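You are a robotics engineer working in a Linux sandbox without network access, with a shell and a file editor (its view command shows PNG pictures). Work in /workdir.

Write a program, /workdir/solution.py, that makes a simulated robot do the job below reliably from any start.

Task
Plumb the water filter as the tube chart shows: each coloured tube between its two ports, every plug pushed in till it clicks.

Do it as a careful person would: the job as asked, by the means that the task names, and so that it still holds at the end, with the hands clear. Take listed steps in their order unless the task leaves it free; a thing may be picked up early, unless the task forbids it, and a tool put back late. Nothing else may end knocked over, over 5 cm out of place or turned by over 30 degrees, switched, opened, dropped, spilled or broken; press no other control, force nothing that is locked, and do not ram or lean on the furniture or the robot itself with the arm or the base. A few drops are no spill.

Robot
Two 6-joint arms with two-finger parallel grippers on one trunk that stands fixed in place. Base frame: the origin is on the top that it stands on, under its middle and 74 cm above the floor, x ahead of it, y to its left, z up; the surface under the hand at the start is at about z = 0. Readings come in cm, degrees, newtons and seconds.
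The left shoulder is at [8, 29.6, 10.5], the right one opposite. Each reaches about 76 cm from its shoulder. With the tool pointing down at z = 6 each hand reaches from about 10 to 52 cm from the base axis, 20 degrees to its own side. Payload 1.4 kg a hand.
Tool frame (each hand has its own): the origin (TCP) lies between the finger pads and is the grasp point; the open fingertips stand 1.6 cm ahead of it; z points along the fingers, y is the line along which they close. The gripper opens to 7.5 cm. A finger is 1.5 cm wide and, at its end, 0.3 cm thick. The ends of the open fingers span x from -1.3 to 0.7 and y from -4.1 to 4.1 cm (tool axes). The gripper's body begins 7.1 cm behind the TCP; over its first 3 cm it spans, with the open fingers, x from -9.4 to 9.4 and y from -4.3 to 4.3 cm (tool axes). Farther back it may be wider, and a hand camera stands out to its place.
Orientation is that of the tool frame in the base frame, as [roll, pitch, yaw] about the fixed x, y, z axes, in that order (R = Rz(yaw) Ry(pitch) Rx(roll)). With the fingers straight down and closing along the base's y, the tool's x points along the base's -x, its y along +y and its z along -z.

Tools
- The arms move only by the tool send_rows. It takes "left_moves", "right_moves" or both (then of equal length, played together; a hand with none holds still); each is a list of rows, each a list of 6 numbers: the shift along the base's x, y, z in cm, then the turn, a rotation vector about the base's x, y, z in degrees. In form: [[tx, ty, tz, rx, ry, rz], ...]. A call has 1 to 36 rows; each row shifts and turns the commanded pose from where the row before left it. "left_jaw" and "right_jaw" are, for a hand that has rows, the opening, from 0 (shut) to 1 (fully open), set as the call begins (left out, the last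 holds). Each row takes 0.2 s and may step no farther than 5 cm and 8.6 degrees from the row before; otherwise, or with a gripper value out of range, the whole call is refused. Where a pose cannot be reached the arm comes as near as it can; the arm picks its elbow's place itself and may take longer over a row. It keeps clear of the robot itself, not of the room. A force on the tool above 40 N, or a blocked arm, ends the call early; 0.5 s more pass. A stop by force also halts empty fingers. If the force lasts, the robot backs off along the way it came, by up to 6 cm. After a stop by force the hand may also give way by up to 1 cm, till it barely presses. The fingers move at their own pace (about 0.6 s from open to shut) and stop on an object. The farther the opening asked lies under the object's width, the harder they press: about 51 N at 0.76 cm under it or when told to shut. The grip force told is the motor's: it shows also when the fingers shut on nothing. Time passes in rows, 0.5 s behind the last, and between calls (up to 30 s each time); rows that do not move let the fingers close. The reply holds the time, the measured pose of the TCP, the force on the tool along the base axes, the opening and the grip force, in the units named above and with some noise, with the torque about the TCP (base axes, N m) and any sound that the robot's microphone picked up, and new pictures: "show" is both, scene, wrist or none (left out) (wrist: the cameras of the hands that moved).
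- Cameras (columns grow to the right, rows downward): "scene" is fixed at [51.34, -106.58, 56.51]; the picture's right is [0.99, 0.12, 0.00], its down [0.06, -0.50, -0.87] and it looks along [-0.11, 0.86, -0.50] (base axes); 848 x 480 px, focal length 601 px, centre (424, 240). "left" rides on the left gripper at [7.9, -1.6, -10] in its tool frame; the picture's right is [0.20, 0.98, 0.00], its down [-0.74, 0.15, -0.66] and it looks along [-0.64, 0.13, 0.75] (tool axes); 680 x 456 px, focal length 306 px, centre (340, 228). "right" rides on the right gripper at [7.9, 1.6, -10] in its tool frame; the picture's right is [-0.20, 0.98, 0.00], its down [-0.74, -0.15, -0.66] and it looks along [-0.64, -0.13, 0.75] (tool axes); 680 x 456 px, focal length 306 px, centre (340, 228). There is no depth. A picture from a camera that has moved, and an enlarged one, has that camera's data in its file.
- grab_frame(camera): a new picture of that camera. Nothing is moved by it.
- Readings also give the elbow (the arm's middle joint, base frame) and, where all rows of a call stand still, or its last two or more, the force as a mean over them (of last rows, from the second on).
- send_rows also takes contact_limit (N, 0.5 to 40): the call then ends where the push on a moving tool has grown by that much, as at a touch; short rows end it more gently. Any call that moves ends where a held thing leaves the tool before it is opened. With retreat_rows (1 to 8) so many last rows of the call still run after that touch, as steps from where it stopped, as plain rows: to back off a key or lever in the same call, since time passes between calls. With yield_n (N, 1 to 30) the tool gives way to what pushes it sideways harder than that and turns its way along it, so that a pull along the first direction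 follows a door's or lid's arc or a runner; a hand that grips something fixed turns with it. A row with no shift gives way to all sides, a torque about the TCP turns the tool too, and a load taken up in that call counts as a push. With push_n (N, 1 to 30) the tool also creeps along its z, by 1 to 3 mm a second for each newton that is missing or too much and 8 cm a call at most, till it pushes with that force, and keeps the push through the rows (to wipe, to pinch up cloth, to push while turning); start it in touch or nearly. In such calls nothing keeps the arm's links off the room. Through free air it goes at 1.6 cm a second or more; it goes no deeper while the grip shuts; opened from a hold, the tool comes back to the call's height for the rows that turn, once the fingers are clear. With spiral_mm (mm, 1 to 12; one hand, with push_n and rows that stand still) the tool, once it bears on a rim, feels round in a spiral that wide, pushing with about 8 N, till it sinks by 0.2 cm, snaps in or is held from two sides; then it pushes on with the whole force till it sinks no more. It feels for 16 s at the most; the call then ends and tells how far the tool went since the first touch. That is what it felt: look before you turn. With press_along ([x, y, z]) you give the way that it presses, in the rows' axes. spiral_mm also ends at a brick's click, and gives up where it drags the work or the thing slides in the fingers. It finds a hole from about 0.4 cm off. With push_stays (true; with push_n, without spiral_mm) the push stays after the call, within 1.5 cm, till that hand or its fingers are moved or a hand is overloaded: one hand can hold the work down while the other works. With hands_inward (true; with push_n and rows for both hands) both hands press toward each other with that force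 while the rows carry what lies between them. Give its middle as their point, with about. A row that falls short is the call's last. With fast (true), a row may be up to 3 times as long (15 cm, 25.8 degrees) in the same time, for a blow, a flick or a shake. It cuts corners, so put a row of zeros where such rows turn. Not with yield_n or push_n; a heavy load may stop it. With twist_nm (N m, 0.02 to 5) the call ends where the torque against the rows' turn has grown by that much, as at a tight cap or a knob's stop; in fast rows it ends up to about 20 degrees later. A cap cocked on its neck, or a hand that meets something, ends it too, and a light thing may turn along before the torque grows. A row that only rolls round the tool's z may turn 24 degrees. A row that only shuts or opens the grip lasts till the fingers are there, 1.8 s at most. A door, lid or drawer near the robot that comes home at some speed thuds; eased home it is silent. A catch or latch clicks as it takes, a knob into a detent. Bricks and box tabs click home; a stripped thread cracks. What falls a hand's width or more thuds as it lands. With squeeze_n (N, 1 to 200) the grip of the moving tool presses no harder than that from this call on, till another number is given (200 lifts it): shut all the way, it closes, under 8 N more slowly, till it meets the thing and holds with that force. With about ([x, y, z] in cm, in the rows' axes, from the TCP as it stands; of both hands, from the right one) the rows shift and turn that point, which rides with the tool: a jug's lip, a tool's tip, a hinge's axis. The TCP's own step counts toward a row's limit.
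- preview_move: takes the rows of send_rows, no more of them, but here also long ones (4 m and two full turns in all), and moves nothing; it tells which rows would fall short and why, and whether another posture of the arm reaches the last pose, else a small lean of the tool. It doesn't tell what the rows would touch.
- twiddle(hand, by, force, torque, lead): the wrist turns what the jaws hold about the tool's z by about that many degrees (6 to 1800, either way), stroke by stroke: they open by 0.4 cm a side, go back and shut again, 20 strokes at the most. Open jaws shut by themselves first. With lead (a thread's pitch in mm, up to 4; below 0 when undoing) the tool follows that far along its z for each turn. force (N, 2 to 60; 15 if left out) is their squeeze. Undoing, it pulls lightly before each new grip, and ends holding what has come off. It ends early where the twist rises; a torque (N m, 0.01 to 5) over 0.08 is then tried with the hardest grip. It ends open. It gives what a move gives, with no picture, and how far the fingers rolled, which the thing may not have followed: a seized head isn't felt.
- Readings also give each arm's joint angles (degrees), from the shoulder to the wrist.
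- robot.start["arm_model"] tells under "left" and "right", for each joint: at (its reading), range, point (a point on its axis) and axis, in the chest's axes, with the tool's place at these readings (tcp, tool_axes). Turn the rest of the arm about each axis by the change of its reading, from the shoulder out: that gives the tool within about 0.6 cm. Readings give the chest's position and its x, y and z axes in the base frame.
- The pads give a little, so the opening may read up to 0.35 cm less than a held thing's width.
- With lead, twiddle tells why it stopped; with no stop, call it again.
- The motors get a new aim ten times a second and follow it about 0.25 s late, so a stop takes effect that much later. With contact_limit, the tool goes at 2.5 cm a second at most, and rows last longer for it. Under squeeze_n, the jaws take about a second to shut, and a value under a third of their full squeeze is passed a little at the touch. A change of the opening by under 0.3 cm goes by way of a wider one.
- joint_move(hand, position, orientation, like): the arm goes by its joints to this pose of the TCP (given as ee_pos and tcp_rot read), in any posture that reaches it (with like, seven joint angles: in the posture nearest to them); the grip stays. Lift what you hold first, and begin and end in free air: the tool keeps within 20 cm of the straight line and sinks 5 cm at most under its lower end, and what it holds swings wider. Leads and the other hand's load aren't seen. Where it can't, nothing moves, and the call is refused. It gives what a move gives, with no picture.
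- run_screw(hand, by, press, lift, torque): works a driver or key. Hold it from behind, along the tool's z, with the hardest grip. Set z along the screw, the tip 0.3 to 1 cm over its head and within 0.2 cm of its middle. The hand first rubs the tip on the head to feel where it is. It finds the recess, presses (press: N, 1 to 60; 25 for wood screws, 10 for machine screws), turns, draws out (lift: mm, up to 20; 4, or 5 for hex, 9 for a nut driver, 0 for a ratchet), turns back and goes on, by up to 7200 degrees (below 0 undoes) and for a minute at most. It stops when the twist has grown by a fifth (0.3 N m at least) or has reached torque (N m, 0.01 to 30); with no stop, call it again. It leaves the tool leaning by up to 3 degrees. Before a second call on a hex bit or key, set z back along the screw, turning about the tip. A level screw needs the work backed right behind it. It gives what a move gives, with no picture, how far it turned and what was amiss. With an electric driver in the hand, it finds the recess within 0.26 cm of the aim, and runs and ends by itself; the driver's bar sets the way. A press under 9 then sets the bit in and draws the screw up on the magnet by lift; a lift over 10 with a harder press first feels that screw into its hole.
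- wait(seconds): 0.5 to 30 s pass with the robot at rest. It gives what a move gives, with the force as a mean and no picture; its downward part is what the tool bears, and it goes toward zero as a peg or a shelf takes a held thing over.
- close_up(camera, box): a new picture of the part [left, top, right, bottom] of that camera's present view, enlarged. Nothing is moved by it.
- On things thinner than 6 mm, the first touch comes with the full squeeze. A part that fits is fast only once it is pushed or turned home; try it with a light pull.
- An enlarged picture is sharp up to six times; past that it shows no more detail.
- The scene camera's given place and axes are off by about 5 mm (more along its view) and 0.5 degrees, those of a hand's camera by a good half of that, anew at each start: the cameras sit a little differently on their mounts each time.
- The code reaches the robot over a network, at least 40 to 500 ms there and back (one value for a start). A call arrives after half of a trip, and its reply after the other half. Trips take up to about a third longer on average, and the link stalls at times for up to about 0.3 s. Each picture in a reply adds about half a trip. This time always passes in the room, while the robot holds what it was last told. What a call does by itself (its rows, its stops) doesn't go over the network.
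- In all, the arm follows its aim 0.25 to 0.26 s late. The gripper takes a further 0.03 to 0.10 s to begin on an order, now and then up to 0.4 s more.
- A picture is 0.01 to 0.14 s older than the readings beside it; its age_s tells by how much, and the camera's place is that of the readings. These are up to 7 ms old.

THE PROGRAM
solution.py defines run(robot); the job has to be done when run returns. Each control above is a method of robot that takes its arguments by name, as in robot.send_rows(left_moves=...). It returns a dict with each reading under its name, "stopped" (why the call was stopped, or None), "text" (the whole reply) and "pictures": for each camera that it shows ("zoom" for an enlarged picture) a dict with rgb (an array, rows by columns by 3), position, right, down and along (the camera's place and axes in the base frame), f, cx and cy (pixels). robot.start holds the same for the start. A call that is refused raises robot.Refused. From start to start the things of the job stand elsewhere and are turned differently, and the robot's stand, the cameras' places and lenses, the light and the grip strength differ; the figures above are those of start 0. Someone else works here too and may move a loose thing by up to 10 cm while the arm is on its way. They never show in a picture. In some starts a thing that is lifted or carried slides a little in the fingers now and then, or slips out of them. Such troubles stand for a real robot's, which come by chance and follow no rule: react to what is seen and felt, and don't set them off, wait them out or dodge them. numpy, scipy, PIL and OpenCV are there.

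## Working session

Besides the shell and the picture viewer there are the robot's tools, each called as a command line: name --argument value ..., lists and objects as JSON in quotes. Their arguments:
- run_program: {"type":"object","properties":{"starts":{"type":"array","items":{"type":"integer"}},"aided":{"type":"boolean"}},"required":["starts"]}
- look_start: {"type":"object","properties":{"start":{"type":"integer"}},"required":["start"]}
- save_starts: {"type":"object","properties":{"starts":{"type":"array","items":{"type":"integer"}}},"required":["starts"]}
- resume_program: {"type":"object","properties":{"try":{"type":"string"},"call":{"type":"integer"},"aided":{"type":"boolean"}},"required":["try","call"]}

Start 0 reads:
time: 0.0
left_ee_pos: [29.95, 24.27, 11.94]
left_tcp_rot: [-179.8, -0.2, 180.0]
left_wrist_force: [-0.7, -0.6, 0.4]
left_torque: [0.01, 0.04, 0.01]
left_grip_width: 7.49
left_finger_force: 0.0
left_joint angles: [11.2, 3.8, 0.0, 102.0, 74.3, 89.7, 11.2]
left_elbow: [9.45, 29.51, 36.76]
right_ee_pos: [18.88, -62.78, 12.14]
right_tcp_rot: [-179.2, -0.1, 179.9]
right_wrist_force: [0.7, 0.7, 0.1]
right_torque: [-0.04, 0.01, -0.01]
right_grip_width: 7.5
right_finger_force: 0.0
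right_joint angles: [-62.0, 21.3, 0.0, 80.1, 78.0, 90.5, -61.9]
right_elbow: [11.35, -40.14, 35.36]
chest position: [-0.0, 0.0, 10.5]
chest axes: [[1.0, 0.0, 0.0], [0.0, 1.0, 0.0], [0.0, 0.0, 1.0]]
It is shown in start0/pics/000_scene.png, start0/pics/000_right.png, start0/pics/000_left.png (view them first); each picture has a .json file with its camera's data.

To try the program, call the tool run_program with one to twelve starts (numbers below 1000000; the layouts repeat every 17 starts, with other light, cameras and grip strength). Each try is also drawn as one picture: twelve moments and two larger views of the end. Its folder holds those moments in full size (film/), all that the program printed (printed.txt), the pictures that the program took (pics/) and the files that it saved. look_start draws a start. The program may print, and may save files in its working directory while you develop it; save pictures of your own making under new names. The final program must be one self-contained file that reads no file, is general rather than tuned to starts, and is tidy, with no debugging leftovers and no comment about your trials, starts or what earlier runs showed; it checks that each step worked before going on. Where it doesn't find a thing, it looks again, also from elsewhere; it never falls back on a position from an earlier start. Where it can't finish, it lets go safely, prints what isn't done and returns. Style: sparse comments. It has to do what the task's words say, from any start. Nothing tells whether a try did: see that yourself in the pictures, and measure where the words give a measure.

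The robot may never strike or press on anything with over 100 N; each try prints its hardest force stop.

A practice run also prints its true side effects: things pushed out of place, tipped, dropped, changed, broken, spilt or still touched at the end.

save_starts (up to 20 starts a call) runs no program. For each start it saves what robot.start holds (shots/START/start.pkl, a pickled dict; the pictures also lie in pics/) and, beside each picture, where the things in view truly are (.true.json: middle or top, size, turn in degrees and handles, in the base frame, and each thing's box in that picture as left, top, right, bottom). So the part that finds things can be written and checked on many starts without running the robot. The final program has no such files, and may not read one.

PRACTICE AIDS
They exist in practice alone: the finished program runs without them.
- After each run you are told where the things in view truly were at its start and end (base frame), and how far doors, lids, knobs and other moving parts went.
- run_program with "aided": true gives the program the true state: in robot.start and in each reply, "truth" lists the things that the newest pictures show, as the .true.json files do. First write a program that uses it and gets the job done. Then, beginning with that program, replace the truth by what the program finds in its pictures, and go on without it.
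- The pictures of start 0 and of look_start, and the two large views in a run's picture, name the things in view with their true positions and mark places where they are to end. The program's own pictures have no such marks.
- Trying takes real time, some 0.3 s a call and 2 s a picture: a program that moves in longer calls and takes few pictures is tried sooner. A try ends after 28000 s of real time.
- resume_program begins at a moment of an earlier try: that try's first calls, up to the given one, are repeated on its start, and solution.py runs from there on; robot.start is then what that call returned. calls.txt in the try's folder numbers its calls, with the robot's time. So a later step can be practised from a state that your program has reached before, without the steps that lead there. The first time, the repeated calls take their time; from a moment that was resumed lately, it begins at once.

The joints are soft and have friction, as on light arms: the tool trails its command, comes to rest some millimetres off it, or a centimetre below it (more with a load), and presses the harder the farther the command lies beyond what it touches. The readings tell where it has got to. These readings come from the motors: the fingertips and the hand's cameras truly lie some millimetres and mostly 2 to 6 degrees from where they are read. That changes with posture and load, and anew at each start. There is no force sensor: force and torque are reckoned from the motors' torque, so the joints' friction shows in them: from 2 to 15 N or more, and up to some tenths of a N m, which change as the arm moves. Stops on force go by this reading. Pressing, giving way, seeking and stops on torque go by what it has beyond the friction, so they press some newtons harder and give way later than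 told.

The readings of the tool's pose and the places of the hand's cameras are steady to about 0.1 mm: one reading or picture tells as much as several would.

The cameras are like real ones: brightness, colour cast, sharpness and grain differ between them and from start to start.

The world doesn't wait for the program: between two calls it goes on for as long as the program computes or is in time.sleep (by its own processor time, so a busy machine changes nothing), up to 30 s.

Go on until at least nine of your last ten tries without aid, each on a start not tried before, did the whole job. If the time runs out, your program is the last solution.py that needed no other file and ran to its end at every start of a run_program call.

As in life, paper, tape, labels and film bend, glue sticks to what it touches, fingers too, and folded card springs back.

```bash
cd /workdir; ls -laR . | head -50; cat start0/pics/*.json; nproc; free -g; python3 -V; pip list 2>/dev/null
```

```text
.:
total 16
drwxr-xr-x  4 agent agent 4096 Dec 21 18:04 .
drwxr-xr-x 22 root  root  4096 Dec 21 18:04 ..
drwxr-xr-x  2 agent agent 4096 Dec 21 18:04 pics
drwxr-xr-x  3 agent agent 4096 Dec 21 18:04 start0

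./pics:
total 8
drwxr-xr-x 2 agent agent 4096 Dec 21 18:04 .
drwxr-xr-x 4 agent agent 4096 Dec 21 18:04 ..

./start0:
total 12
drwxr-xr-x 3 agent agent 4096 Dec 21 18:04 .
drwxr-xr-x 4 agent agent 4096 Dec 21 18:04 ..
drwxr-xr-x 2 agent agent 4096 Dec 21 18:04 pics

./start0/pics:
total 1220
drwxr-xr-x 2 agent agent   4096 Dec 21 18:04 .
drwxr-xr-x 3 agent agent   4096 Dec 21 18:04 ..
-rw-r--r-- 1 agent agent    191 Jan  1  1970 000_left.json
-rw-r--r-- 1 agent agent 322105 Jan  1  1970 000_left.png
-rw-r--r-- 1 agent agent    197 Jan  1  1970 000_right.json
-rw-r--r-- 1 agent agent 372038 Jan  1  1970 000_right.png
-rw-r--r-- 1 agent agent    194 Jan  1  1970 000_scene.json
-rw-r--r-- 1 agent agent 532222 Jan  1  1970 000_scene.png
{"position": [22.14, 22.7, 21.98], "right": [-0.2029, 0.9792, -0.0036], "down": [0.7411, 0.156, 0.653], "along": [0.64, 0.1298, -0.7573], "f": 306.1, "cx": 340.0, "cy": 228.0, "age_s": 0.048}{"position": [11.06, -61.06, 22.19], "right": [0.205, 0.9786, -0.0142], "down": [0.7399, -0.1455, 0.6568], "along": [0.6408, -0.1451, -0.7539], "f": 306.1, "cx": 340.0, "cy": 228.0, "age_s": 0.055}{"position": [51.34, -106.58, 56.51], "right": [0.9925, 0.1225, 0.0], "down": [0.0612, -0.4954, -0.8665], "along": [-0.1062, 0.86, -0.4992], "f": 601.3, "cx": 424.0, "cy": 240.0, "age_s": 0.076}2
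               total        used        free      shared  buff/cache   available
Mem:               3           0           3           0           0           3
Swap:              0           0           0
Python 3.13.15
```

View /workdir/start0/pics/000_scene.png

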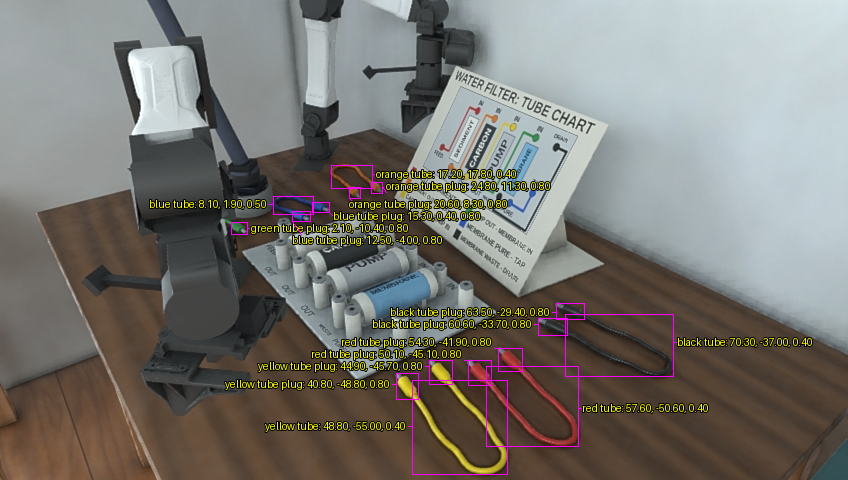

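View /workdir/start0/pics/000_left.png

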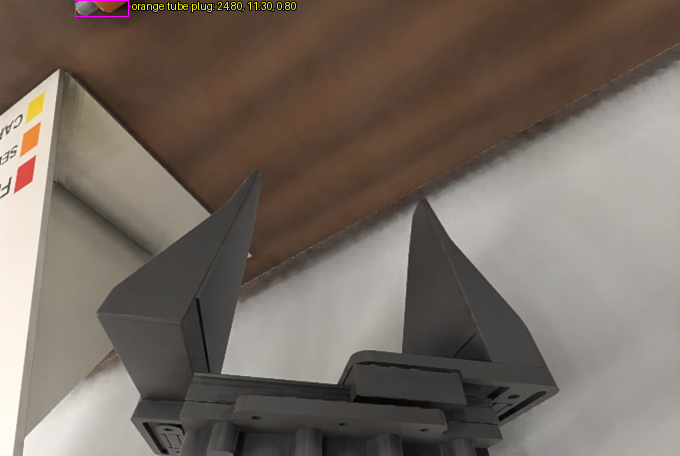

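View /workdir/start0/pics/000_right.png

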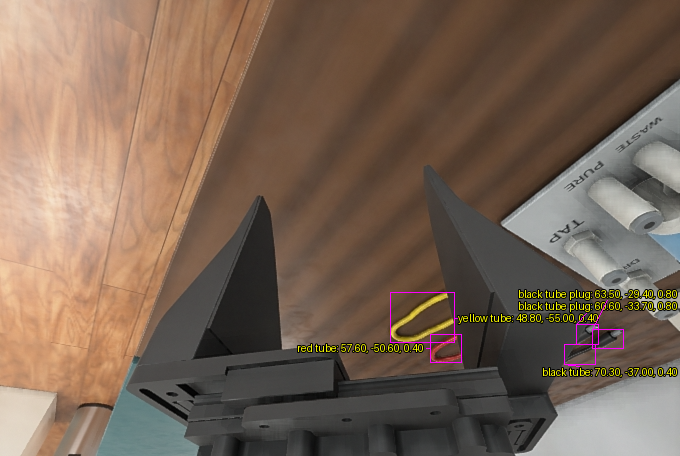

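save_starts --starts '[0,1,2,3,4,5,6,7,8,9,10,11,12,13,14,15,16]'

```text
shots/0: start.pkl, pics/000_scene.true.json, pics/000_right.true.json, pics/000_left.true.json
shots/1: start.pkl, pics/000_scene.true.json, pics/000_right.true.json, pics/000_left.true.json
shots/2: start.pkl, pics/000_scene.true.json, pics/000_right.true.json, pics/000_left.true.json
shots/3: start.pkl, pics/000_scene.true.json, pics/000_right.true.json, pics/000_left.true.json
shots/4: start.pkl, pics/000_scene.true.json, pics/000_right.true.json, pics/000_left.true.json
shots/5: start.pkl, pics/000_scene.true.json, pics/000_right.true.json, pics/000_left.true.json
shots/6: start.pkl, pics/000_scene.true.json, pics/000_right.true.json, pics/000_left.true.json
shots/7: start.pkl, pics/000_scene.true.json, pics/000_right.true.json, pics/000_left.true.json
shots/8: start.pkl, pics/000_scene.true.json, pics/000_right.true.json, pics/000_left.true.json
shots/9: start.pkl, pics/000_scene.true.json, pics/000_right.true.json, pics/000_left.true.json
shots/10: start.pkl, pics/000_scene.true.json, pics/000_right.true.json, pics/000_left.true.json
shots/11: start.pkl, pics/000_scene.true.json, pics/000_right.true.json, pics/000_left.true.json
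shots/12: start.pkl, pics/000_scene.true.json, pics/000_right.true.json, pics/000_left.true.json
shots/13: start.pkl, pics/000_scene.true.json, pics/000_right.true.json, pics/000_left.true.json
shots/14: start.pkl, pics/000_scene.true.json, pics/000_right.true.json, pics/000_left.true.json
shots/15: start.pkl, pics/000_scene.true.json, pics/000_right.true.json, pics/000_left.true.json
shots/16: start.pkl, pics/000_scene.true.json, pics/000_right.true.json, pics/000_left.true.json
```

```bash
cd /workdir; cat shots/0/pics/000_scene.true.json; echo; python3 -c "
import pickle
s=pickle.load(open('shots/0/start.pkl','rb'))
for k,v in s.items():
    if k=='pictures':
        for c,p in v.items(): print(c,{a:(b if a!='rgb' else b.shape) for a,b in p.items()})
    else: print(k,':',v)
"
python3 -c "
from PIL import Image
for g,ss in enumerate([range(0,6),range(6,12),range(12,17)]):
    W=Image.new('RGB',(848*2,480*3))
    for i,s in enumerate(ss):
        W.paste(Image.open(f'shots/{s}/pics/000_scene.png'),((i%2)*848,(i//2)*480))
    W.save(f'pics/ov{g}.png')
"
```

```text
{"time_s": 0.0, "things": [{"name": "red tube", "centre": [57.6, -50.6, 0.4], "corners": [[51.5, -46.8, 0.8], [60.1, -55.8, 0.3], [62.2, -54.5, 0.3], [55.6, -43.7, 0.8]], "top_z": 0.8, "box": [486, 366, 578, 446]}, {"name": "red tube plug", "centre": [50.1, -45.1, 0.8], "size": [1.5, 1.4, 4.6], "yaw": 41.0, "tilt": 90, "foot_top_z": [0.0, 1.5], "box": [468, 360, 491, 385]}, {"name": "red tube plug", "centre": [54.3, -41.9, 0.8], "size": [1.5, 1.4, 4.6], "yaw": -147.0, "tilt": 90, "foot_top_z": [0.0, 1.5], "box": [498, 348, 522, 371]}, {"name": "orange tube", "centre": [17.2, 17.8, 0.4], "corners": [[12.3, 20.9, 0.3], [19.3, 10.1, 0.8], [23.6, 13.1, 0.8], [15.9, 23.6, 0.3]], "top_z": 0.8, "box": [331, 165, 372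, 188]}, {"name": "orange tube plug", "centre": [20.6, 8.3, 0.8], "size": [1.5, 1.4, 4.6], "yaw": -156.0, "tilt": 90, "foot_top_z": [0.0, 1.5], "box": [349, 187, 360, 198]}, {"name": "orange tube plug", "centre": [24.8, 11.3, 0.8], "size": [1.5, 1.4, 4.6], "yaw": 46.0, "tilt": 90, "foot_top_z": [0.0, 1.5], "box": [371, 182, 382, 193]}, {"name": "yellow tube", "centre": [48.8, -55.0, 0.4], "corners": [[42.1, -50.6, 0.8], [51.0, -61.0, 0.3], [53.9, -58.7, 0.3], [46.2, -47.4, 0.8]], "top_z": 0.8, "box": [412, 380, 507, 474]}, {"name": "yellow tube plug", "centre": [40.8, -48.8, 0.8], "size": [1.5, 1.4, 4.6], "yaw": 42.0, "tilt": 90, "foot_top_z": [0.0, 1.5], "box": [396, 373, 418, 399]}, {"name": "yellow tube plug", "centre": [44.9, -45.7, 0.8], "size": [1.5, 1.4, 4.6], "yaw": -147.0, "tilt": 90, "foot_top_z": [0.0, 1.5], "box": [429, 360, 452, 384]}, {"name": "green tube plug", "centre": [2.1, -10.4, 0.8], "size": [1.5, 1.4, 4.6], "yaw": 59.0, "tilt": 90, "foot_top_z": [0.0, 1.5], "box": [231, 222, 247, 234]}, {"name": "blue tube", "centre": [8.1, 1.9, 0.5], "corners": [[6.8, 5.1, 0.3], [4.6, 1.7, 0.3], [10.6, -2.8, 0.8], [13.4, 1.6, 0.8]], "top_z": 0.8, "box": [273, 196, 313, 214]}, {"name": "blue tube plug", "centre": [12.5, -4.0, 0.8], "size": [1.5, 1.4, 4.6], "yaw": -127.0, "tilt": 90, "foot_top_z": [0.0, 1.5], "box": [292, 211, 310, 221]}, {"name": "blue tube plug", "centre": [15.3, 0.4, 0.8], "size": [1.5, 1.4, 4.6], "yaw": 61.0, "tilt": 90, "foot_top_z": [0.0, 1.5], "box": [312, 202, 329, 212]}, {"name": "black tube", "centre": [70.3, -37.0, 0.4], "corners": [[65.3, -30.6, 0.8], [62.4, -34.9, 0.8], [74.0, -42.1, 0.3], [76.4, -39.3, 0.3]], "top_z": 0.8, "box": [565, 314, 673, 376]}, {"name": "black tube plug", "centre": [60.6, -33.7, 0.8], "size": [1.5, 1.4, 4.6], "yaw":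 61.0, "tilt": 90, "foot_top_z": [0.0, 1.5], "box": [538, 318, 567, 335]}, {"name": "black tube plug", "centre": [63.5, -29.4, 0.8], "size": [1.5, 1.4, 4.6], "yaw": -128.0, "tilt": 90, "foot_top_z": [0.0, 1.5], "box": [556, 303, 584, 319]}]}
stopped : None
text : time: 0.0
left_ee_pos: [29.95, 24.27, 11.94]
left_tcp_rot: [-179.8, -0.2, 180.0]
left_wrist_force: [-0.7, -0.6, 0.4]
left_torque: [0.01, 0.04, 0.01]
left_grip_width: 7.49
left_finger_force: 0.0
left_joint angles: [11.2, 3.8, 0.0, 102.0, 74.3, 89.7, 11.2]
left_elbow: [9.45, 29.51, 36.76]
right_ee_pos: [18.88, -62.78, 12.14]
right_tcp_rot: [-179.2, -0.1, 179.9]
right_wrist_force: [0.7, 0.7, 0.1]
right_torque: [-0.04, 0.01, -0.01]
right_grip_width: 7.5
right_finger_force: 0.0
right_joint angles: [-62.0, 21.3, 0.0, 80.1, 78.0, 90.5, -61.9]
right_elbow: [11.35, -40.14, 35.36]
chest position: [-0.0, 0.0, 10.5]
chest axes: [[1.0, 0.0, 0.0], [0.0, 1.0, 0.0], [0.0, 0.0, 1.0]]
time : 0.0
left_ee_pos : [29.95, 24.27, 11.94]
left_tcp_rot : [-179.8, -0.2, 180.0]
left_wrist_force : [-0.7, -0.6, 0.4]
left_torque : [0.01, 0.04, 0.01]
left_grip_width : 7.49
left_finger_force : 0.0
left_joint angles : [11.2, 3.8, 0.0, 102.0, 74.3, 89.7, 11.2]
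left_elbow : [9.45, 29.51, 36.76]
right_ee_pos : [18.88, -62.78, 12.14]
right_tcp_rot : [-179.2, -0.1, 179.9]
right_wrist_force : [0.7, 0.7, 0.1]
right_torque : [-0.04, 0.01, -0.01]
right_grip_width : 7.5
right_finger_force : 0.0
right_joint angles : [-62.0, 21.3, 0.0, 80.1, 78.0, 90.5, -61.9]
right_elbow : [11.35, -40.14, 35.36]
chest position : [-0.0, 0.0, 10.5]
chest axes : [[1.0, 0.0, 0.0], [0.0, 1.0, 0.0], [0.0, 0.0, 1.0]]
scene {'position': array([  51.34, -106.58,   56.51]), 'right': array([0.9925, 0.1225, 0.    ]), 'down': array([ 0.0612, -0.4954, -0.8665]), 'along': array([-0.1062,  0.86  , -0.4992]), 'f': 601.3, 'cx': 424.0, 'cy': 240.0, 'age_s': 0.076, 'rgb': (480, 848, 3)}
right {'position': array([ 11.06, -61.06,  22.19]), 'right': array([ 0.205 ,  0.9786, -0.0142]), 'down': array([ 0.7399, -0.1455,  0.6568]), 'along': array([ 0.6408, -0.1451, -0.7539]), 'f': 306.1, 'cx': 340.0, 'cy': 228.0, 'age_s': 0.055, 'rgb': (456, 680, 3)}
left {'position': array([22.14, 22.7 , 21.98]), 'right': array([-0.2029,  0.9792, -0.0036]), 'down': array([0.7411, 0.156 , 0.653 ]), 'along': array([ 0.64  ,  0.1298, -0.7573]), 'f': 306.1, 'cx': 340.0, 'cy': 228.0, 'age_s': 0.048, 'rgb': (456, 680, 3)}
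arm_model : {'left': {'at': [11.25, 3.82, 0.0, 101.97, 74.33, 89.72, 11.24], 'range': [[-148.0, 173.0], [-88.0, 118.0], [0.0, 0.0], [2.0, 175.0], [-88.0, 88.0], [2.0, 178.0], [-118.0, 118.0]], 'point': [[6.0, 30.0, -4.09], [7.96, 29.61, 0.0], [7.96, 29.61, 0.0], [9.69, 29.26, 26.34], [34.41, 24.35, 25.45], [38.27, 23.58, 18.04], [34.38, 24.34, 14.52]], 'axis': [[0.0, 0.0, -1.0], [0.195, 0.9808, 0.0], [0.0, 0.0, 0.0], [0.195, 0.9808, 0.0], [0.195, 0.9808, 0.0], [0.9808, -0.195, -0.0021], [0.003, 0.0043, 1.0]], 'slides': [False, False, False, False, False, False, False], 'tcp': [29.94, 24.28, 1.44], 'tool_axes': [[-1.0, 0.0001, 0.003], [0.0001, 1.0, -0.0043], [-0.003, -0.0043, -1.0]]}, 'right': {'at': [-62.01, 21.28, 0.0, 80.09, 77.98, 90.46, -61.88], 'range': [[-148.0, 173.0], [-88.0, 118.0], [0.0, 0.0], [2.0, 175.0], [-88.0, 88.0], [2.0, 178.0], [-118.0, 118.0]], 'point': [[6.0, -30.0, -4.09], [6.94, -31.76, 0.0], [6.94, -31.76, 0.0], [11.44, -40.22, 24.6], [23.27, -62.48, 25.66], [25.16, -66.04, 18.31], [23.3, -62.6, 14.73]], 'axis': [[0.0, 0.0, 1.0], [0.883, 0.4694, 0.0], [0.0, 0.0, 0.0], [0.883, 0.4694, 0.0], [0.883, 0.4694, 0.0], [-0.4694, 0.8829, -0.0114], [-0.0017, -0.0138, -0.9999]], 'slides': [False, False, False, False, False, False, False], 'tcp': [18.88, -62.77, 1.64], 'tool_axes': [[-1.0, 0.0023, 0.0017], [0.0022, 0.9999, -0.0138], [-0.0017, -0.0138, -0.9999]]}}
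```

View /workdir/pics/ov0.png

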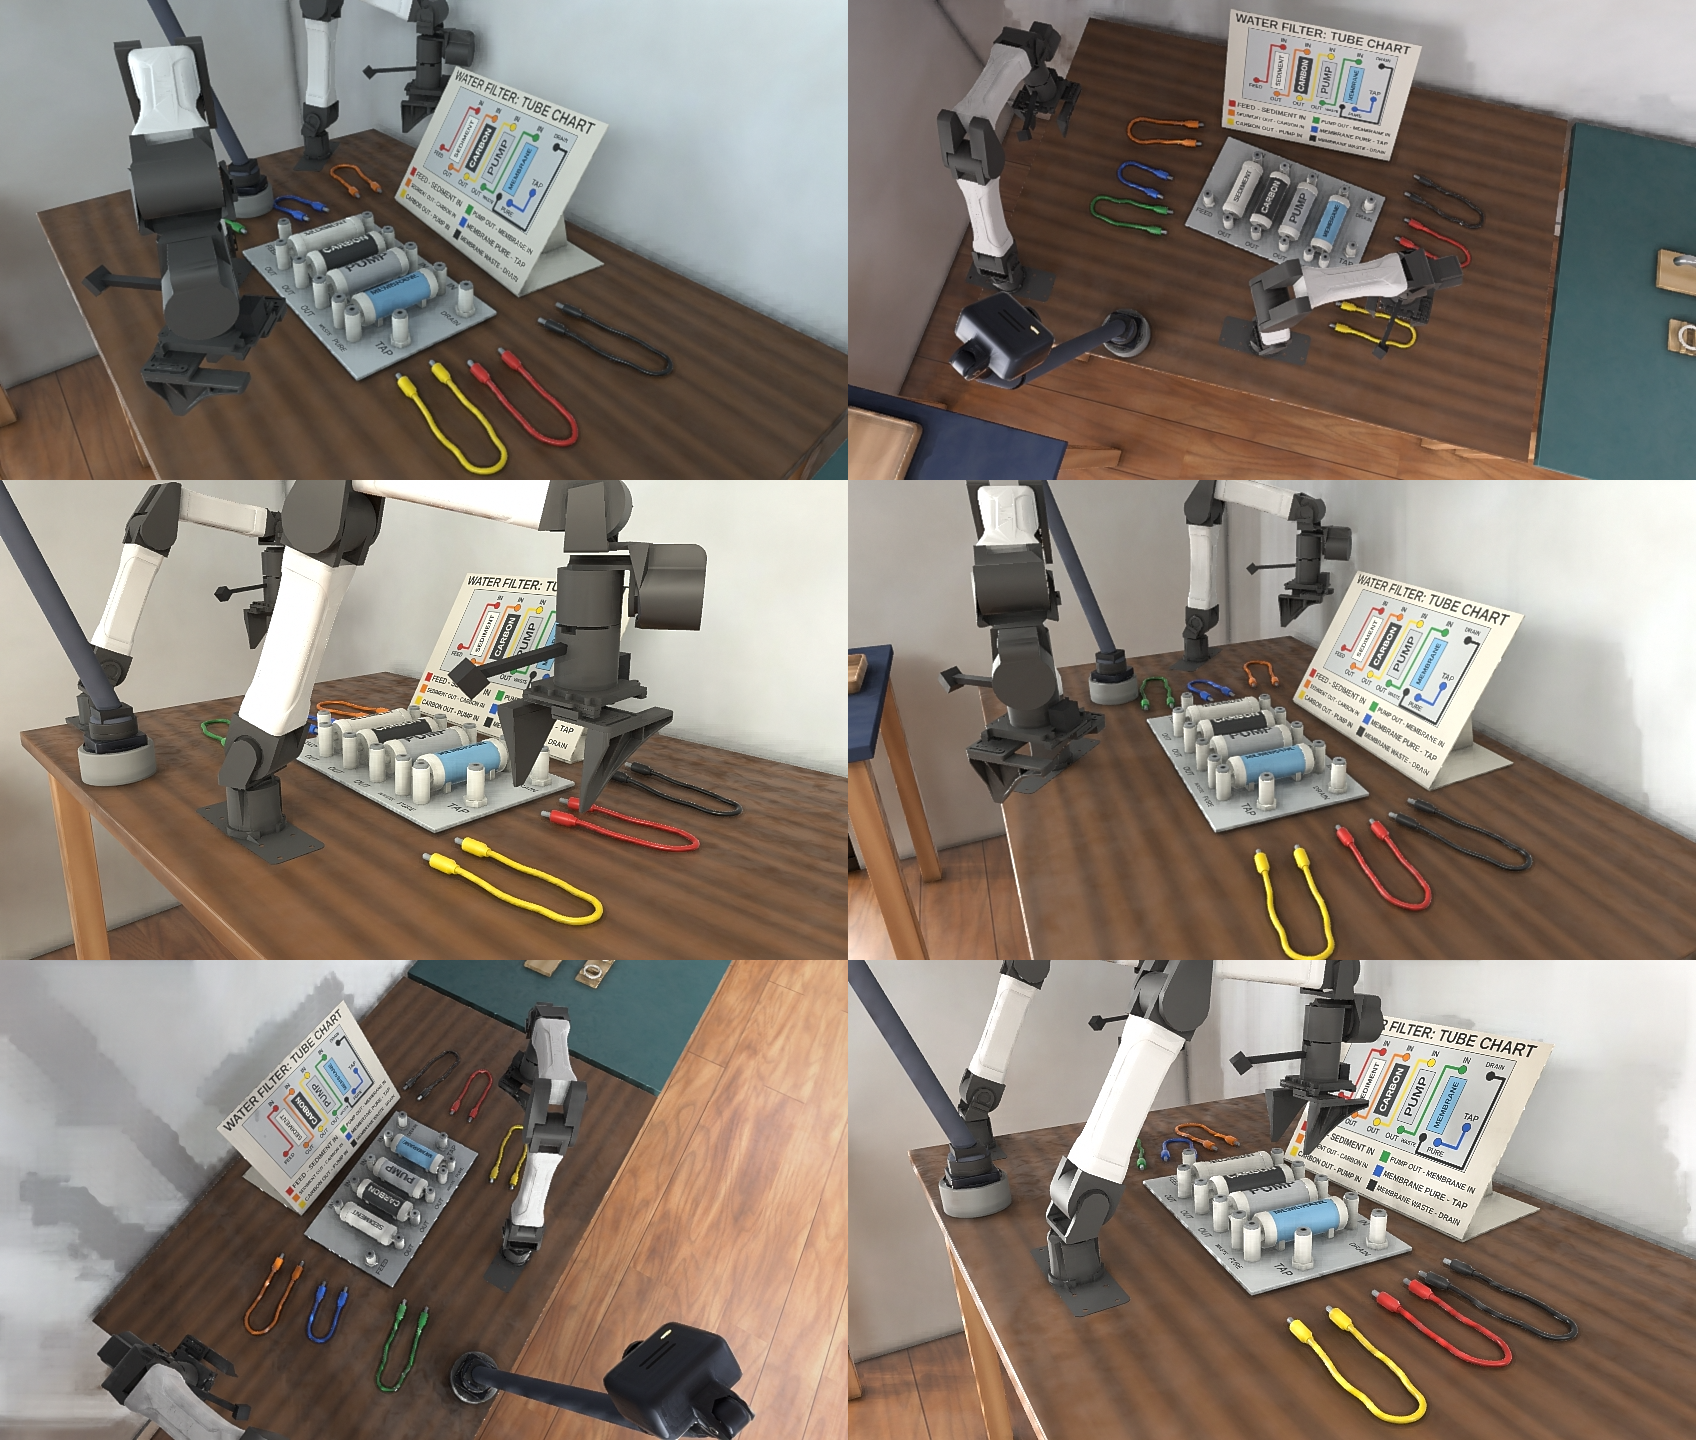

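View /workdir/pics/ov1.png

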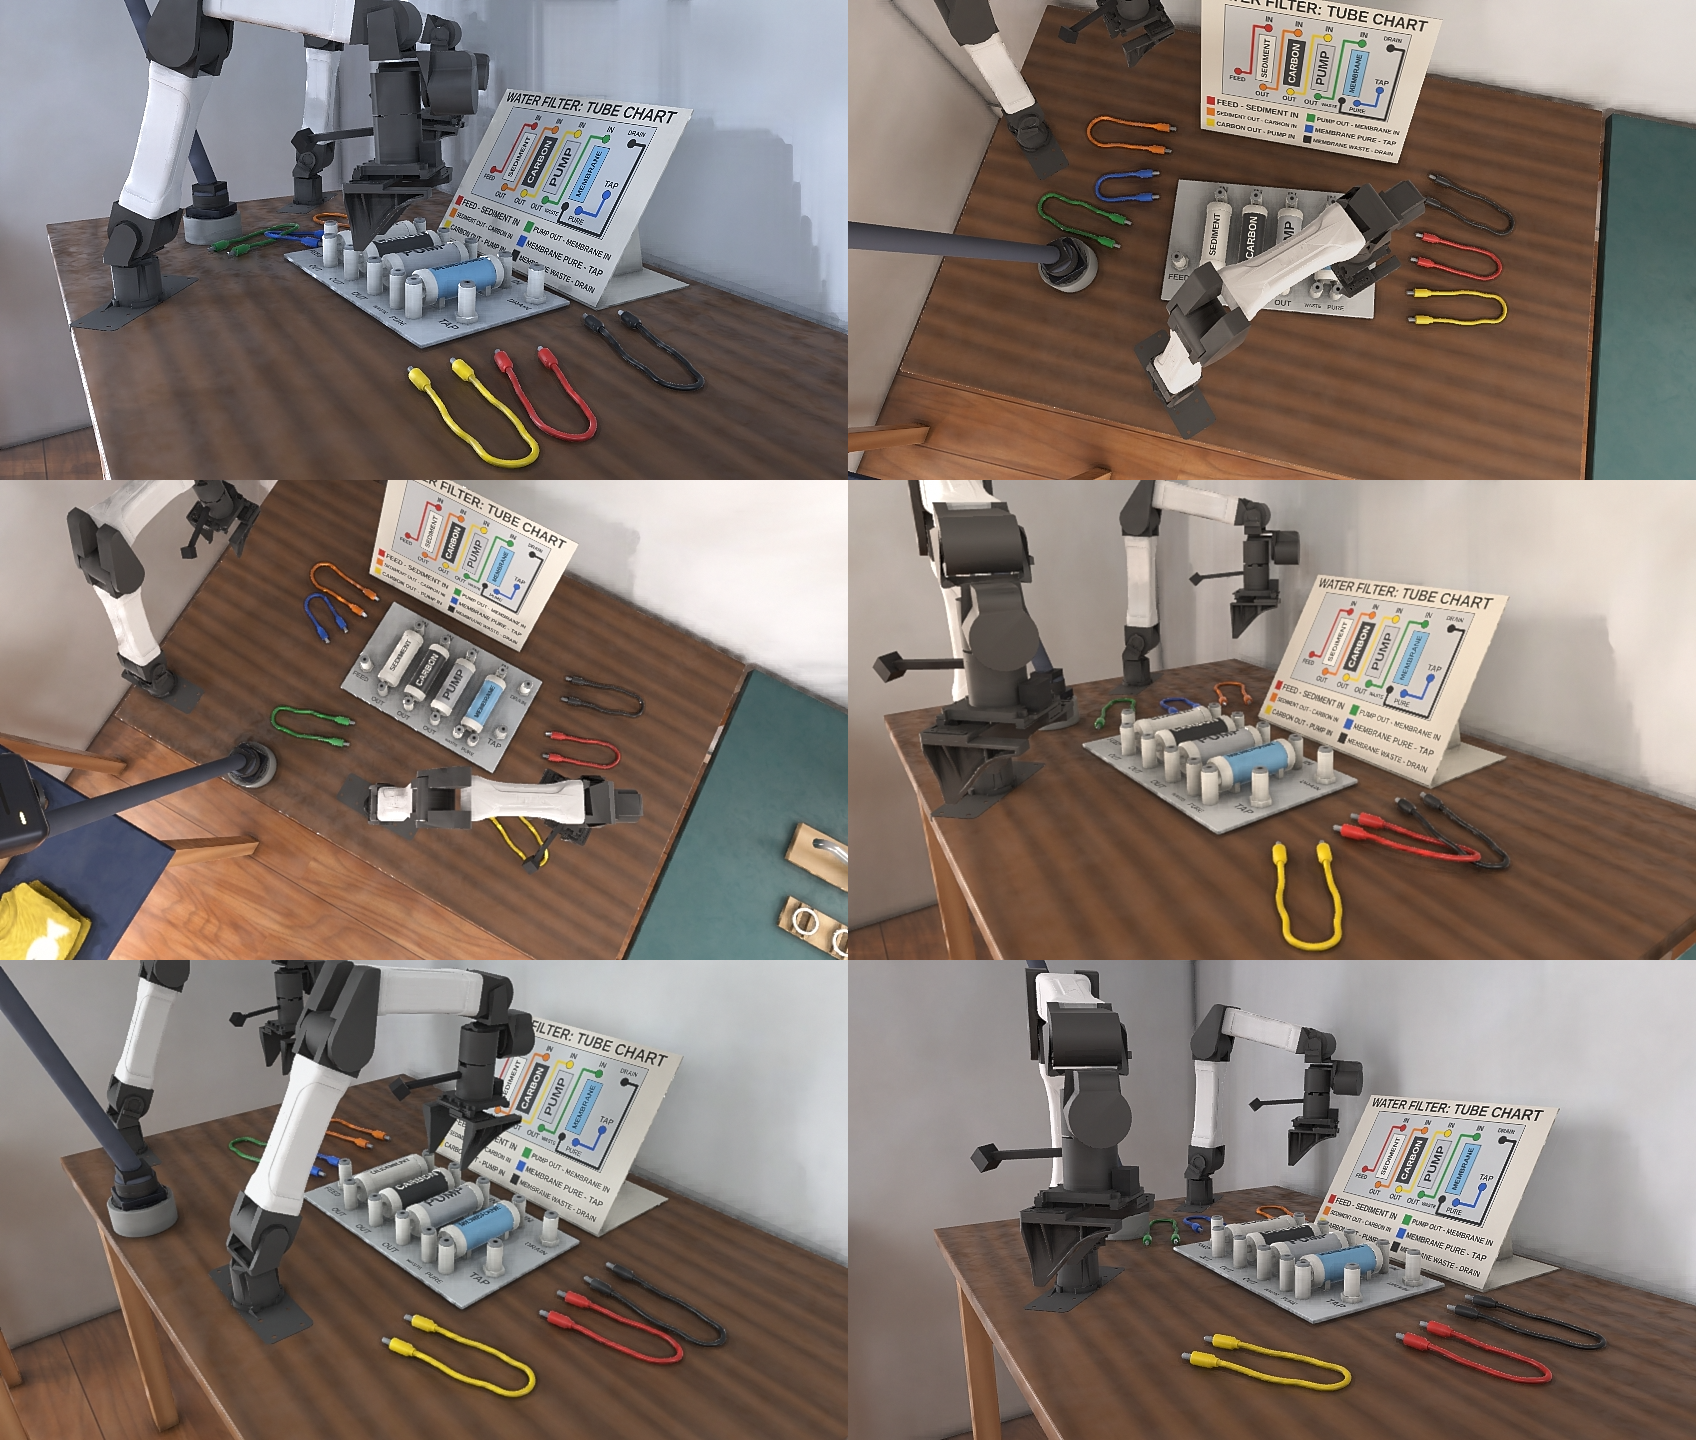

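View /workdir/pics/ov2.png

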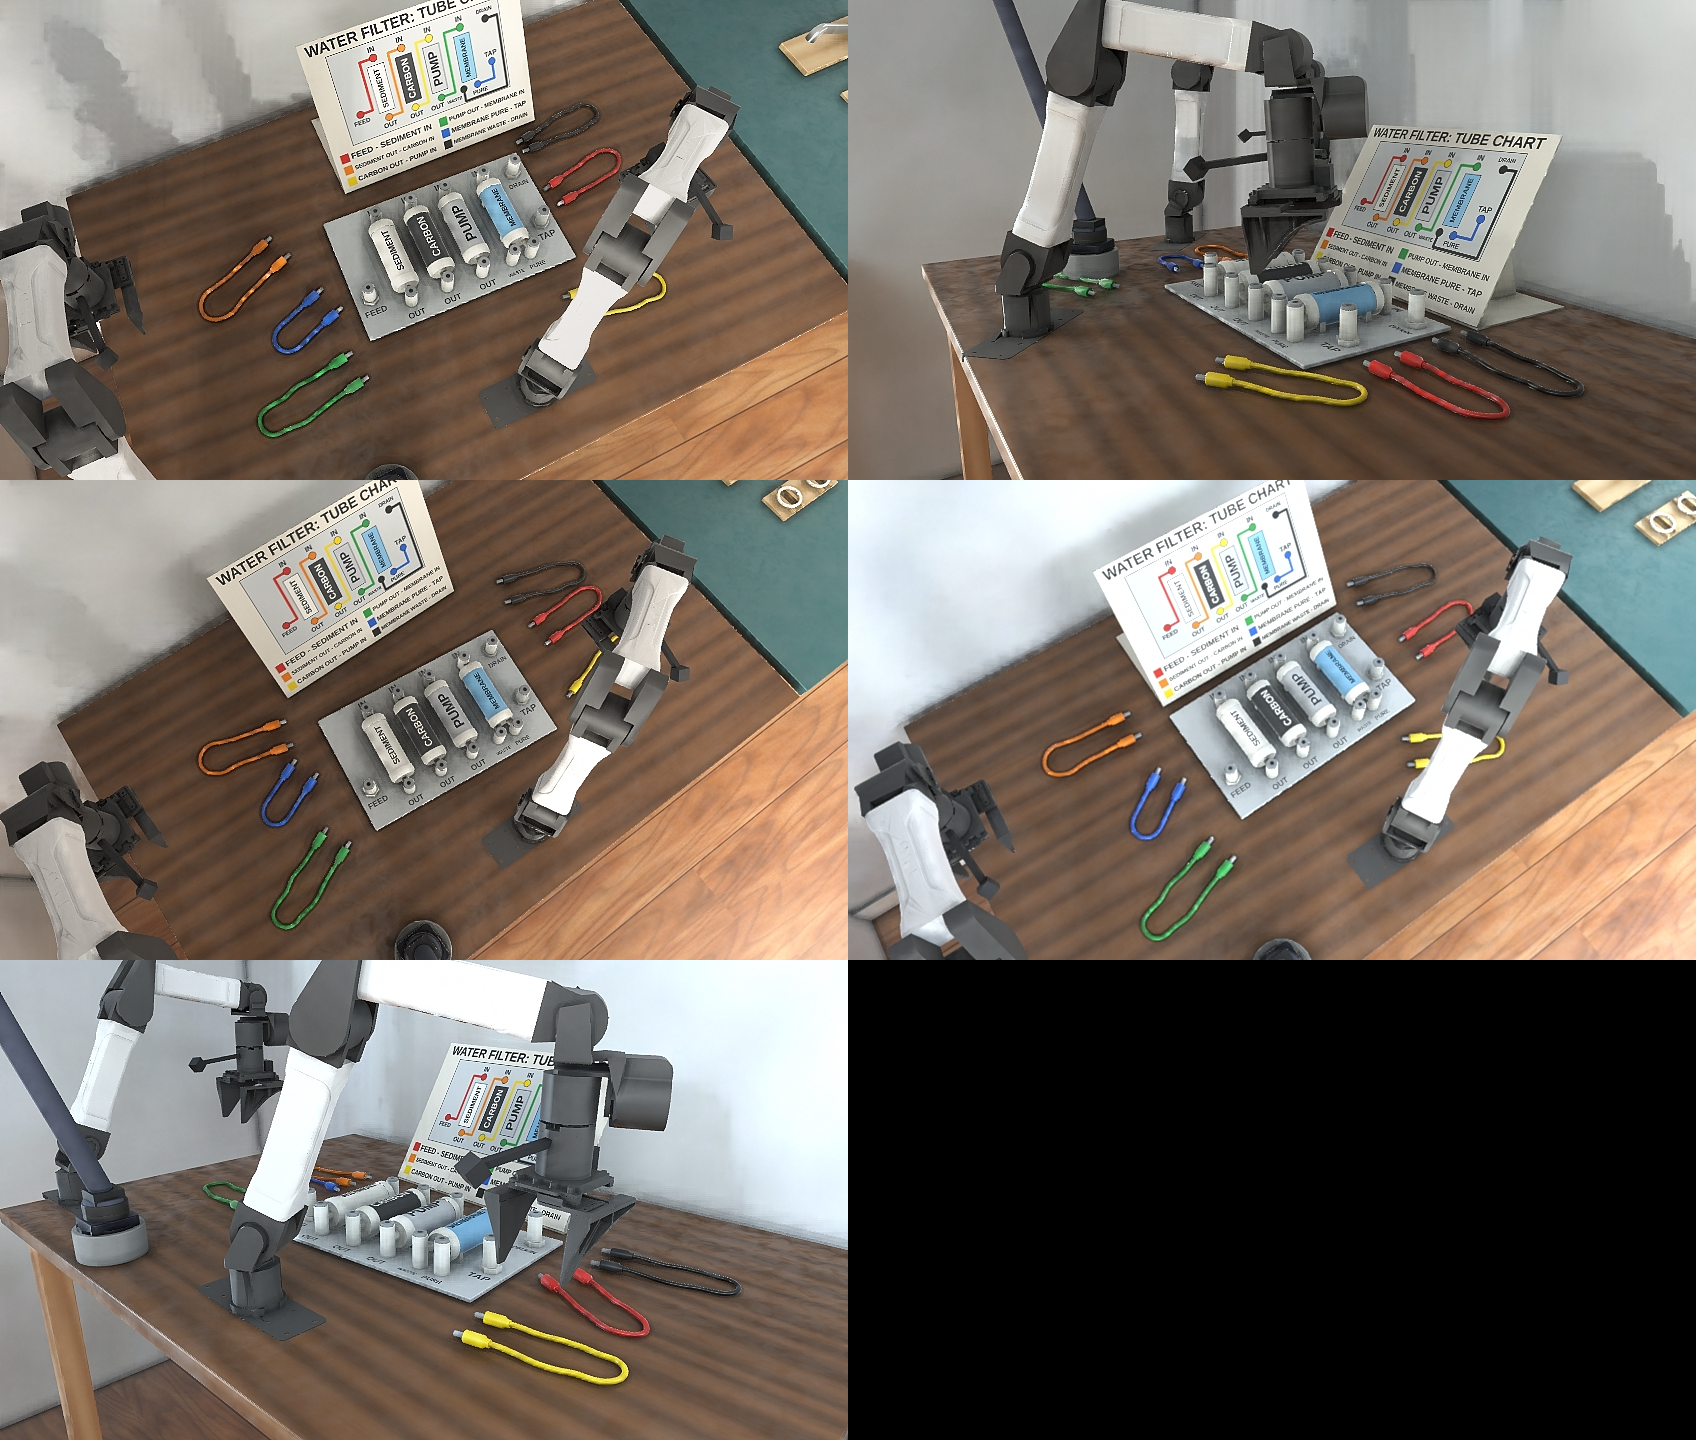

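```bash
cd /workdir; python3 -c "
import json,pickle,numpy as np
np.set_printoptions(precision=2,suppress=True,linewidth=200)
names=set()
for s in range(17):
    st=pickle.load(open(f'shots/{s}/start.pkl','rb'))
    p=st['pictures']['scene']
    print(s,'L',st['left_ee_pos'],st['left_tcp_rot'],'R',st['right_ee_pos'],st['right_tcp_rot'],'cam',p['position'],p['f'],st['chest position'], st['pictures']['right']['f'], st['pictures']['left']['f'])
    T={}
    for c in ['scene','left','right']:
        for t in json.load(open(f'shots/{s}/pics/000_{c}.true.json'))['things']:
            names.add(t['name'])
            if 'plug' in t['name']: T[(t['name'][:3],tuple(t['centre']))]=t
    print('   ',' '.join(f'{k[0]}({k[1][0]:.0f},{k[1][1]:.0f})' for k in sorted(T)))
print(names)
"
```

```text
0 L [29.95, 24.27, 11.94] [-179.8, -0.2, 180.0] R [18.88, -62.78, 12.14] [-179.2, -0.1, 179.9] cam [  51.34 -106.58   56.51] 601.3 [-0.0, 0.0, 10.5] 306.1 306.1
    bla(61,-34) bla(64,-29) blu(12,-4) blu(15,0) gre(2,-10) ora(21,8) ora(25,11) red(50,-45) red(54,-42) yel(41,-49) yel(45,-46)
1 L [39.79, 29.64, 10.49] [-179.7, -0.6, 180.0] R [15.93, -53.68, 12.14] [179.7, -0.8, 180.0] cam [-17.82 -36.14 147.46] 659.4 [-0.01, 0.01, 10.5] 306.1 306.1
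    blu(34,4) blu(39,3) gre(25,1) gre(30,1) ora(49,-1) ora(54,-0) red(36,-56) red(41,-57) yel(13,-46) yel(18,-46)
2 L [39.68, 29.66, 11.71] [-179.8, -0.8, -179.9] R [18.82, -62.82, 12.16] [-179.1, -0.3, 179.9] cam [-27.33 -97.92  32.98] 659.4 [0.01, -0.0, 10.49] 306.1 306.1
    bla(52,-50) bla(57,-50) blu(33,-1) ora(44,-1) ora(50,-0) red(34,-53) red(39,-52) yel(15,-52) yel(20,-52)
3 L [30.51, 29.69, 13.03] [-179.8, -0.5, 180.0] R [18.71, -52.88, 12.2] [-179.5, -0.4, 180.0] cam [  68.49 -103.72   47.32] 594.2 [0.02, 0.0, 10.5] 306.1 306.1
    blu(20,4) blu(23,9) gre(10,-4) gre(14,-1) ora(26,16) ora(31,18) red(58,-37) red(62,-34) yel(49,-46) yel(53,-43)
4 L [39.57, 29.7, 11.7] [-179.8, -1.1, -180.0] R [18.86, -62.79, 12.16] [-179.2, -0.2, 179.9] cam [  4.6   13.75 113.21] 502.3 [-0.0, 0.01, 10.48] 306.1 306.1
    blu(34,1) blu(39,2) gre(16,-5) gre(21,-4) ora(46,2) ora(51,2) red(34,-57) red(39,-57) yel(15,-46) yel(20,-44)
5 L [39.74, 29.64, 10.87] [-179.7, -0.6, 179.9] R [39.83, -29.7, 12.34] [179.8, -0.8, 179.9] cam [ -14.26 -105.35   43.19] 659.4 [0.02, -0.01, 10.49] 306.1 306.1
    bla(43,-57) bla(48,-56) blu(34,3) gre(28,1) ora(44,4) ora(49,4) red(34,-58) red(40,-58) yel(22,-57) yel(27,-57)
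6 L [30.63, 29.64, 12.63] [-179.6, -0.2, 179.9] R [39.88, -29.7, 12.67] [179.7, -1.3, -179.9] cam [  64.54 -104.77   35.35] 659.4 [-0.01, -0.01, 10.51] 306.1 306.1
    blu(20,-1) blu(20,5) gre(5,-7) gre(9,-8) ora(27,10) ora(29,15) red(58,-37) red(62,-35) yel(50,-43) yel(54,-40)
7 L [30.54, 29.72, 12.67] [-179.8, -0.4, 180.0] R [39.87, -29.71, 12.82] [179.7, -1.0, 180.0] cam [ 19.98 -42.28 105.4 ] 544.5 [0.01, 0.01, 10.5] 306.1 306.1
    blu(20,5) blu(22,9) gre(9,0) gre(13,3) ora(27,13) ora(30,16) red(59,-36) red(63,-33) yel(52,-45) yel(54,-41)
8 L [39.66, 29.65, 11.71] [-179.7, -0.8, -180.0] R [18.82, -62.71, 12.15] [-179.4, -0.2, 179.8] cam [  6.75 -40.87 117.7 ] 509.0 [-0.01, -0.0, 10.52] 306.1 306.1
    blu(35,2) blu(39,-0) gre(14,-14) gre(19,-13) ora(44,-2) ora(50,-2) red(35,-59) red(40,-58) yel(17,-52) yel(22,-54)
9 L [30.48, 29.67, 13.41] [-179.7, -0.6, 179.9] R [19.01, -52.78, 12.22] [-179.6, -0.1, 180.0] cam [  61.19 -110.25   39.3 ] 646.1 [0.01, 0.0, 10.49] 306.1 306.1
    bla(66,-29) bla(70,-27) blu(22,7) gre(10,-2) ora(30,15) ora(35,17) red(59,-37) red(61,-34) yel(51,-44) yel(56,-43)
10 L [39.66, 29.66, 11.46] [-179.7, -0.7, -180.0] R [39.89, -29.67, 12.15] [179.8, -1.0, -180.0] cam [ -19.66 -101.89   56.79] 659.4 [0.0, -0.0, 10.49] 306.1 306.1
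    bla(45,-58) bla(50,-57) blu(31,-2) blu(36,-1) ora(44,2) ora(50,4) red(34,-59) red(40,-57) yel(15,-51) yel(20,-49)
11 L [29.81, 24.28, 12.75] [-179.7, -0.5, 179.9] R [16.95, -53.77, 12.22] [-179.2, -0.2, 179.9] cam [  54.1  -117.17   34.32] 659.4 [-0.0, -0.0, 10.5] 306.1 306.1
    bla(62,-30) blu(14,4) gre(7,-6) gre(12,-4) ora(29,12) ora(34,15) red(56,-41) red(59,-37) yel(32,-51) yel(33,-46)
12 L [39.82, 29.67, 11.73] [-179.7, -0.5, -180.0] R [18.85, -62.82, 12.17] [-179.1, -0.2, 179.9] cam [ -9.5   -1.66 113.14] 659.4 [0.01, -0.01, 10.5] 306.1 306.1
    bla(51,-52) blu(32,-3) blu(37,-1) gre(19,-2) gre(24,-1) ora(46,2) ora(51,4) red(35,-53) red(39,-52) yel(18,-44)
13 L [30.52, 29.68, 12.8] [-179.7, -0.5, 179.9] R [39.84, -29.65, 12.69] [179.8, -1.4, -180.0] cam [  58.05 -107.98   32.12] 659.4 [0.0, -0.01, 10.49] 306.1 306.1
    blu(14,4) blu(18,8) gre(6,-13) gre(8,-8) ora(24,11) ora(27,14) red(55,-35) red(58,-31) yel(37,-42) yel(38,-36)
14 L [39.76, 29.65, 12.34] [-179.7, -0.7, 179.9] R [18.89, -62.79, 12.13] [-179.1, -0.1, 179.9] cam [  5.39  -5.33 115.54] 597.5 [-0.01, -0.01, 10.52] 306.1 306.1
    blu(37,0) blu(42,2) gre(23,2) gre(27,4) ora(47,1) ora(52,-0) red(34,-58) red(39,-58) yel(17,-56) yel(22,-54)
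15 L [39.66, 29.67, 11.74] [-179.8, -0.9, -180.0] R [18.98, -62.77, 12.14] [-179.2, 0.3, 179.8] cam [ -3.23   3.37 113.12] 645.0 [-0.01, -0.0, 10.5] 306.1 306.1
    blu(37,-2) blu(41,0) gre(20,-2) gre(25,-0) ora(50,0) ora(56,-0) red(34,-58) red(39,-58) yel(16,-42) yel(20,-44)
16 L [39.68, 29.67, 11.71] [-179.8, -0.8, 180.0] R [18.89, -62.8, 12.15] [-179.1, -0.2, 179.9] cam [-33.75 -97.14  39.65] 659.4 [-0.01, 0.03, 10.51] 306.1 306.1
    bla(46,-57) bla(51,-56) blu(42,0) gre(24,3) ora(46,1) ora(51,2) red(36,-54) red(40,-56) yel(17,-56) yel(22,-55)
{'orange tube', 'blue tube', 'black tube', 'water filter unit', 'blue tube plug', 'green tube plug', 'green tube', 'black tube plug', 'red tube plug', 'yellow tube plug', 'orange tube plug', 'red tube', 'yellow tube'}
```

look_start --start 12

```text
time: 0.0
left_ee_pos: [39.82, 29.67, 11.73]
left_tcp_rot: [-179.7, -0.5, -180.0]
left_wrist_force: [-0.2, -0.2, -0.7]
left_torque: [0.02, -0.02, -0.03]
left_grip_width: 7.51
left_finger_force: 0.0
left_joint angles: [0.4, 25.2, 0.0, 75.6, 79.7, 89.7, 0.4]
left_elbow: [19.18, 30.12, 34.15]
right_ee_pos: [18.85, -62.82, 12.17]
right_tcp_rot: [-179.1, -0.2, 179.9]
right_wrist_force: [0.8, -0.2, -0.3]
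right_torque: [-0.01, 0.01, 0.03]
right_grip_width: 7.49
right_finger_force: 0.0
right_joint angles: [-62.0, 21.3, 0.0, 80.0, 78.0, 90.6, -61.9]
right_elbow: [11.3, -40.28, 35.09]
chest position: [0.01, -0.01, 10.5]
chest axes: [[1.0, 0.0, 0.0], [0.0, 1.0, 0.0], [0.0, 0.0, 1.0]]
pictures: runs/002_start12/pics/000_scene.png, runs/002_start12/pics/000_right.png, runs/002_start12/pics/000_left.png
```

```bash
cd /workdir; python3 -c "
import json,pickle,numpy as np
for s in range(17):
    for c in ['scene','left','right']:
        for t in json.load(open(f'shots/{s}/pics/000_{c}.true.json'))['things']:
            if 'unit' in t['name']: print(s,c,t)
"; ls runs/*
```

```text
2 scene {'name': 'water filter unit', 'centre': [33.9, -26.4, 3.0], 'size': [41.0, 25.0, 6.1], 'yaw': -94.0, 'tilt': 0, 'foot_top_z': [0.0, 6.1], 'box': [297, 225, 575, 353]}
2 left {'name': 'water filter unit', 'centre': [33.9, -26.4, 3.0], 'size': [41.0, 25.0, 6.1], 'yaw': -94.0, 'tilt': 0, 'foot_top_z': [0.0, 6.1]}
2 right {'name': 'water filter unit', 'centre': [33.9, -26.4, 3.0], 'size': [41.0, 25.0, 6.1], 'yaw': -94.0, 'tilt': 0, 'foot_top_z': [0.0, 6.1], 'box': [527, 41, 680, 310]}
pics
```

View /workdir/runs/002_start12/pics/000_scene.png

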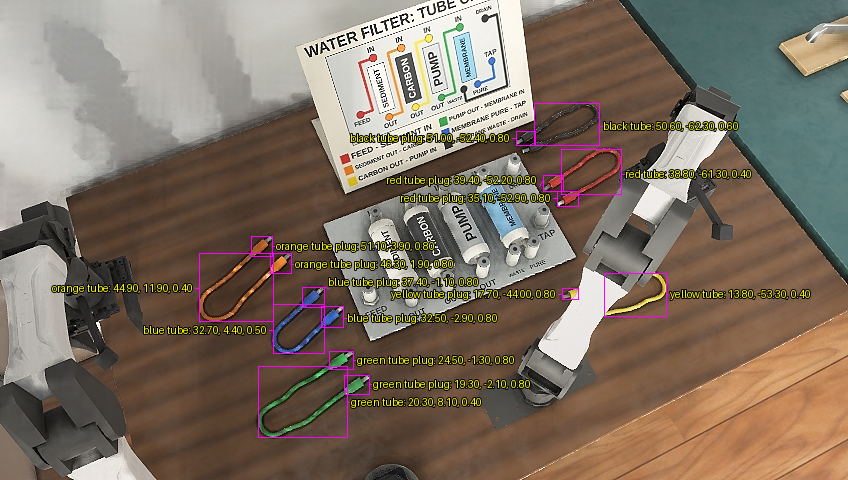

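```bash
cd /workdir; cat > solution.py <<'EOF'
import numpy as np, os, sys, time, pickle
def run(robot):
    print(os.getcwd(), os.listdir('.'), sys.version, os.cpu_count(), __file__ if '__file__' in globals() else None)
    print([a for a in dir(robot) if not a.startswith('_')])
    print(robot.start.get('truth'))
    r = robot.close_up(camera='scene', box=[310,140,590,350])
    print({k:v for k,v in r.items() if k!='pictures'})
    for c,p in r['pictures'].items(): print(c,{a:(b if a!='rgb' else b.shape) for a,b in p.items()})
    r = robot.close_up(camera='scene', box=[260,275,400,365])
    for c,p in r['pictures'].items(): print(c,{a:(b if a!='rgb' else b.shape) for a,b in p.items()})
    r = robot.send_rows(right_moves=[[0,0,3,0,0,0]]*4)
    r = robot.send_rows(right_moves=[[1,3,0,0,0,0]]*12+[[0]*6]*2, show='both')
    print({k:v for k,v in r.items() if k!='pictures'})
    r = robot.close_up(camera='right', box=[240,50,440,184])
    for c,p in r['pictures'].items(): print(c,{a:(b if a!='rgb' else b.shape) for a,b in p.items()})
    r = robot.preview_move(right_moves=[[1,3,0,0,40,0]])
    print(r)
    r = robot.send_rows(right_moves=[[1,0,0,0,0,0]]*10+[[0]*6]*2, right_jaw=0.2, show='both')
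    print({k:v for k,v in r.items() if k!='pictures'})
    t=time.time(); a=np.random.rand(1000,1000); a@a; print(time.time()-t)
EOF
```

```text
(no output)
```

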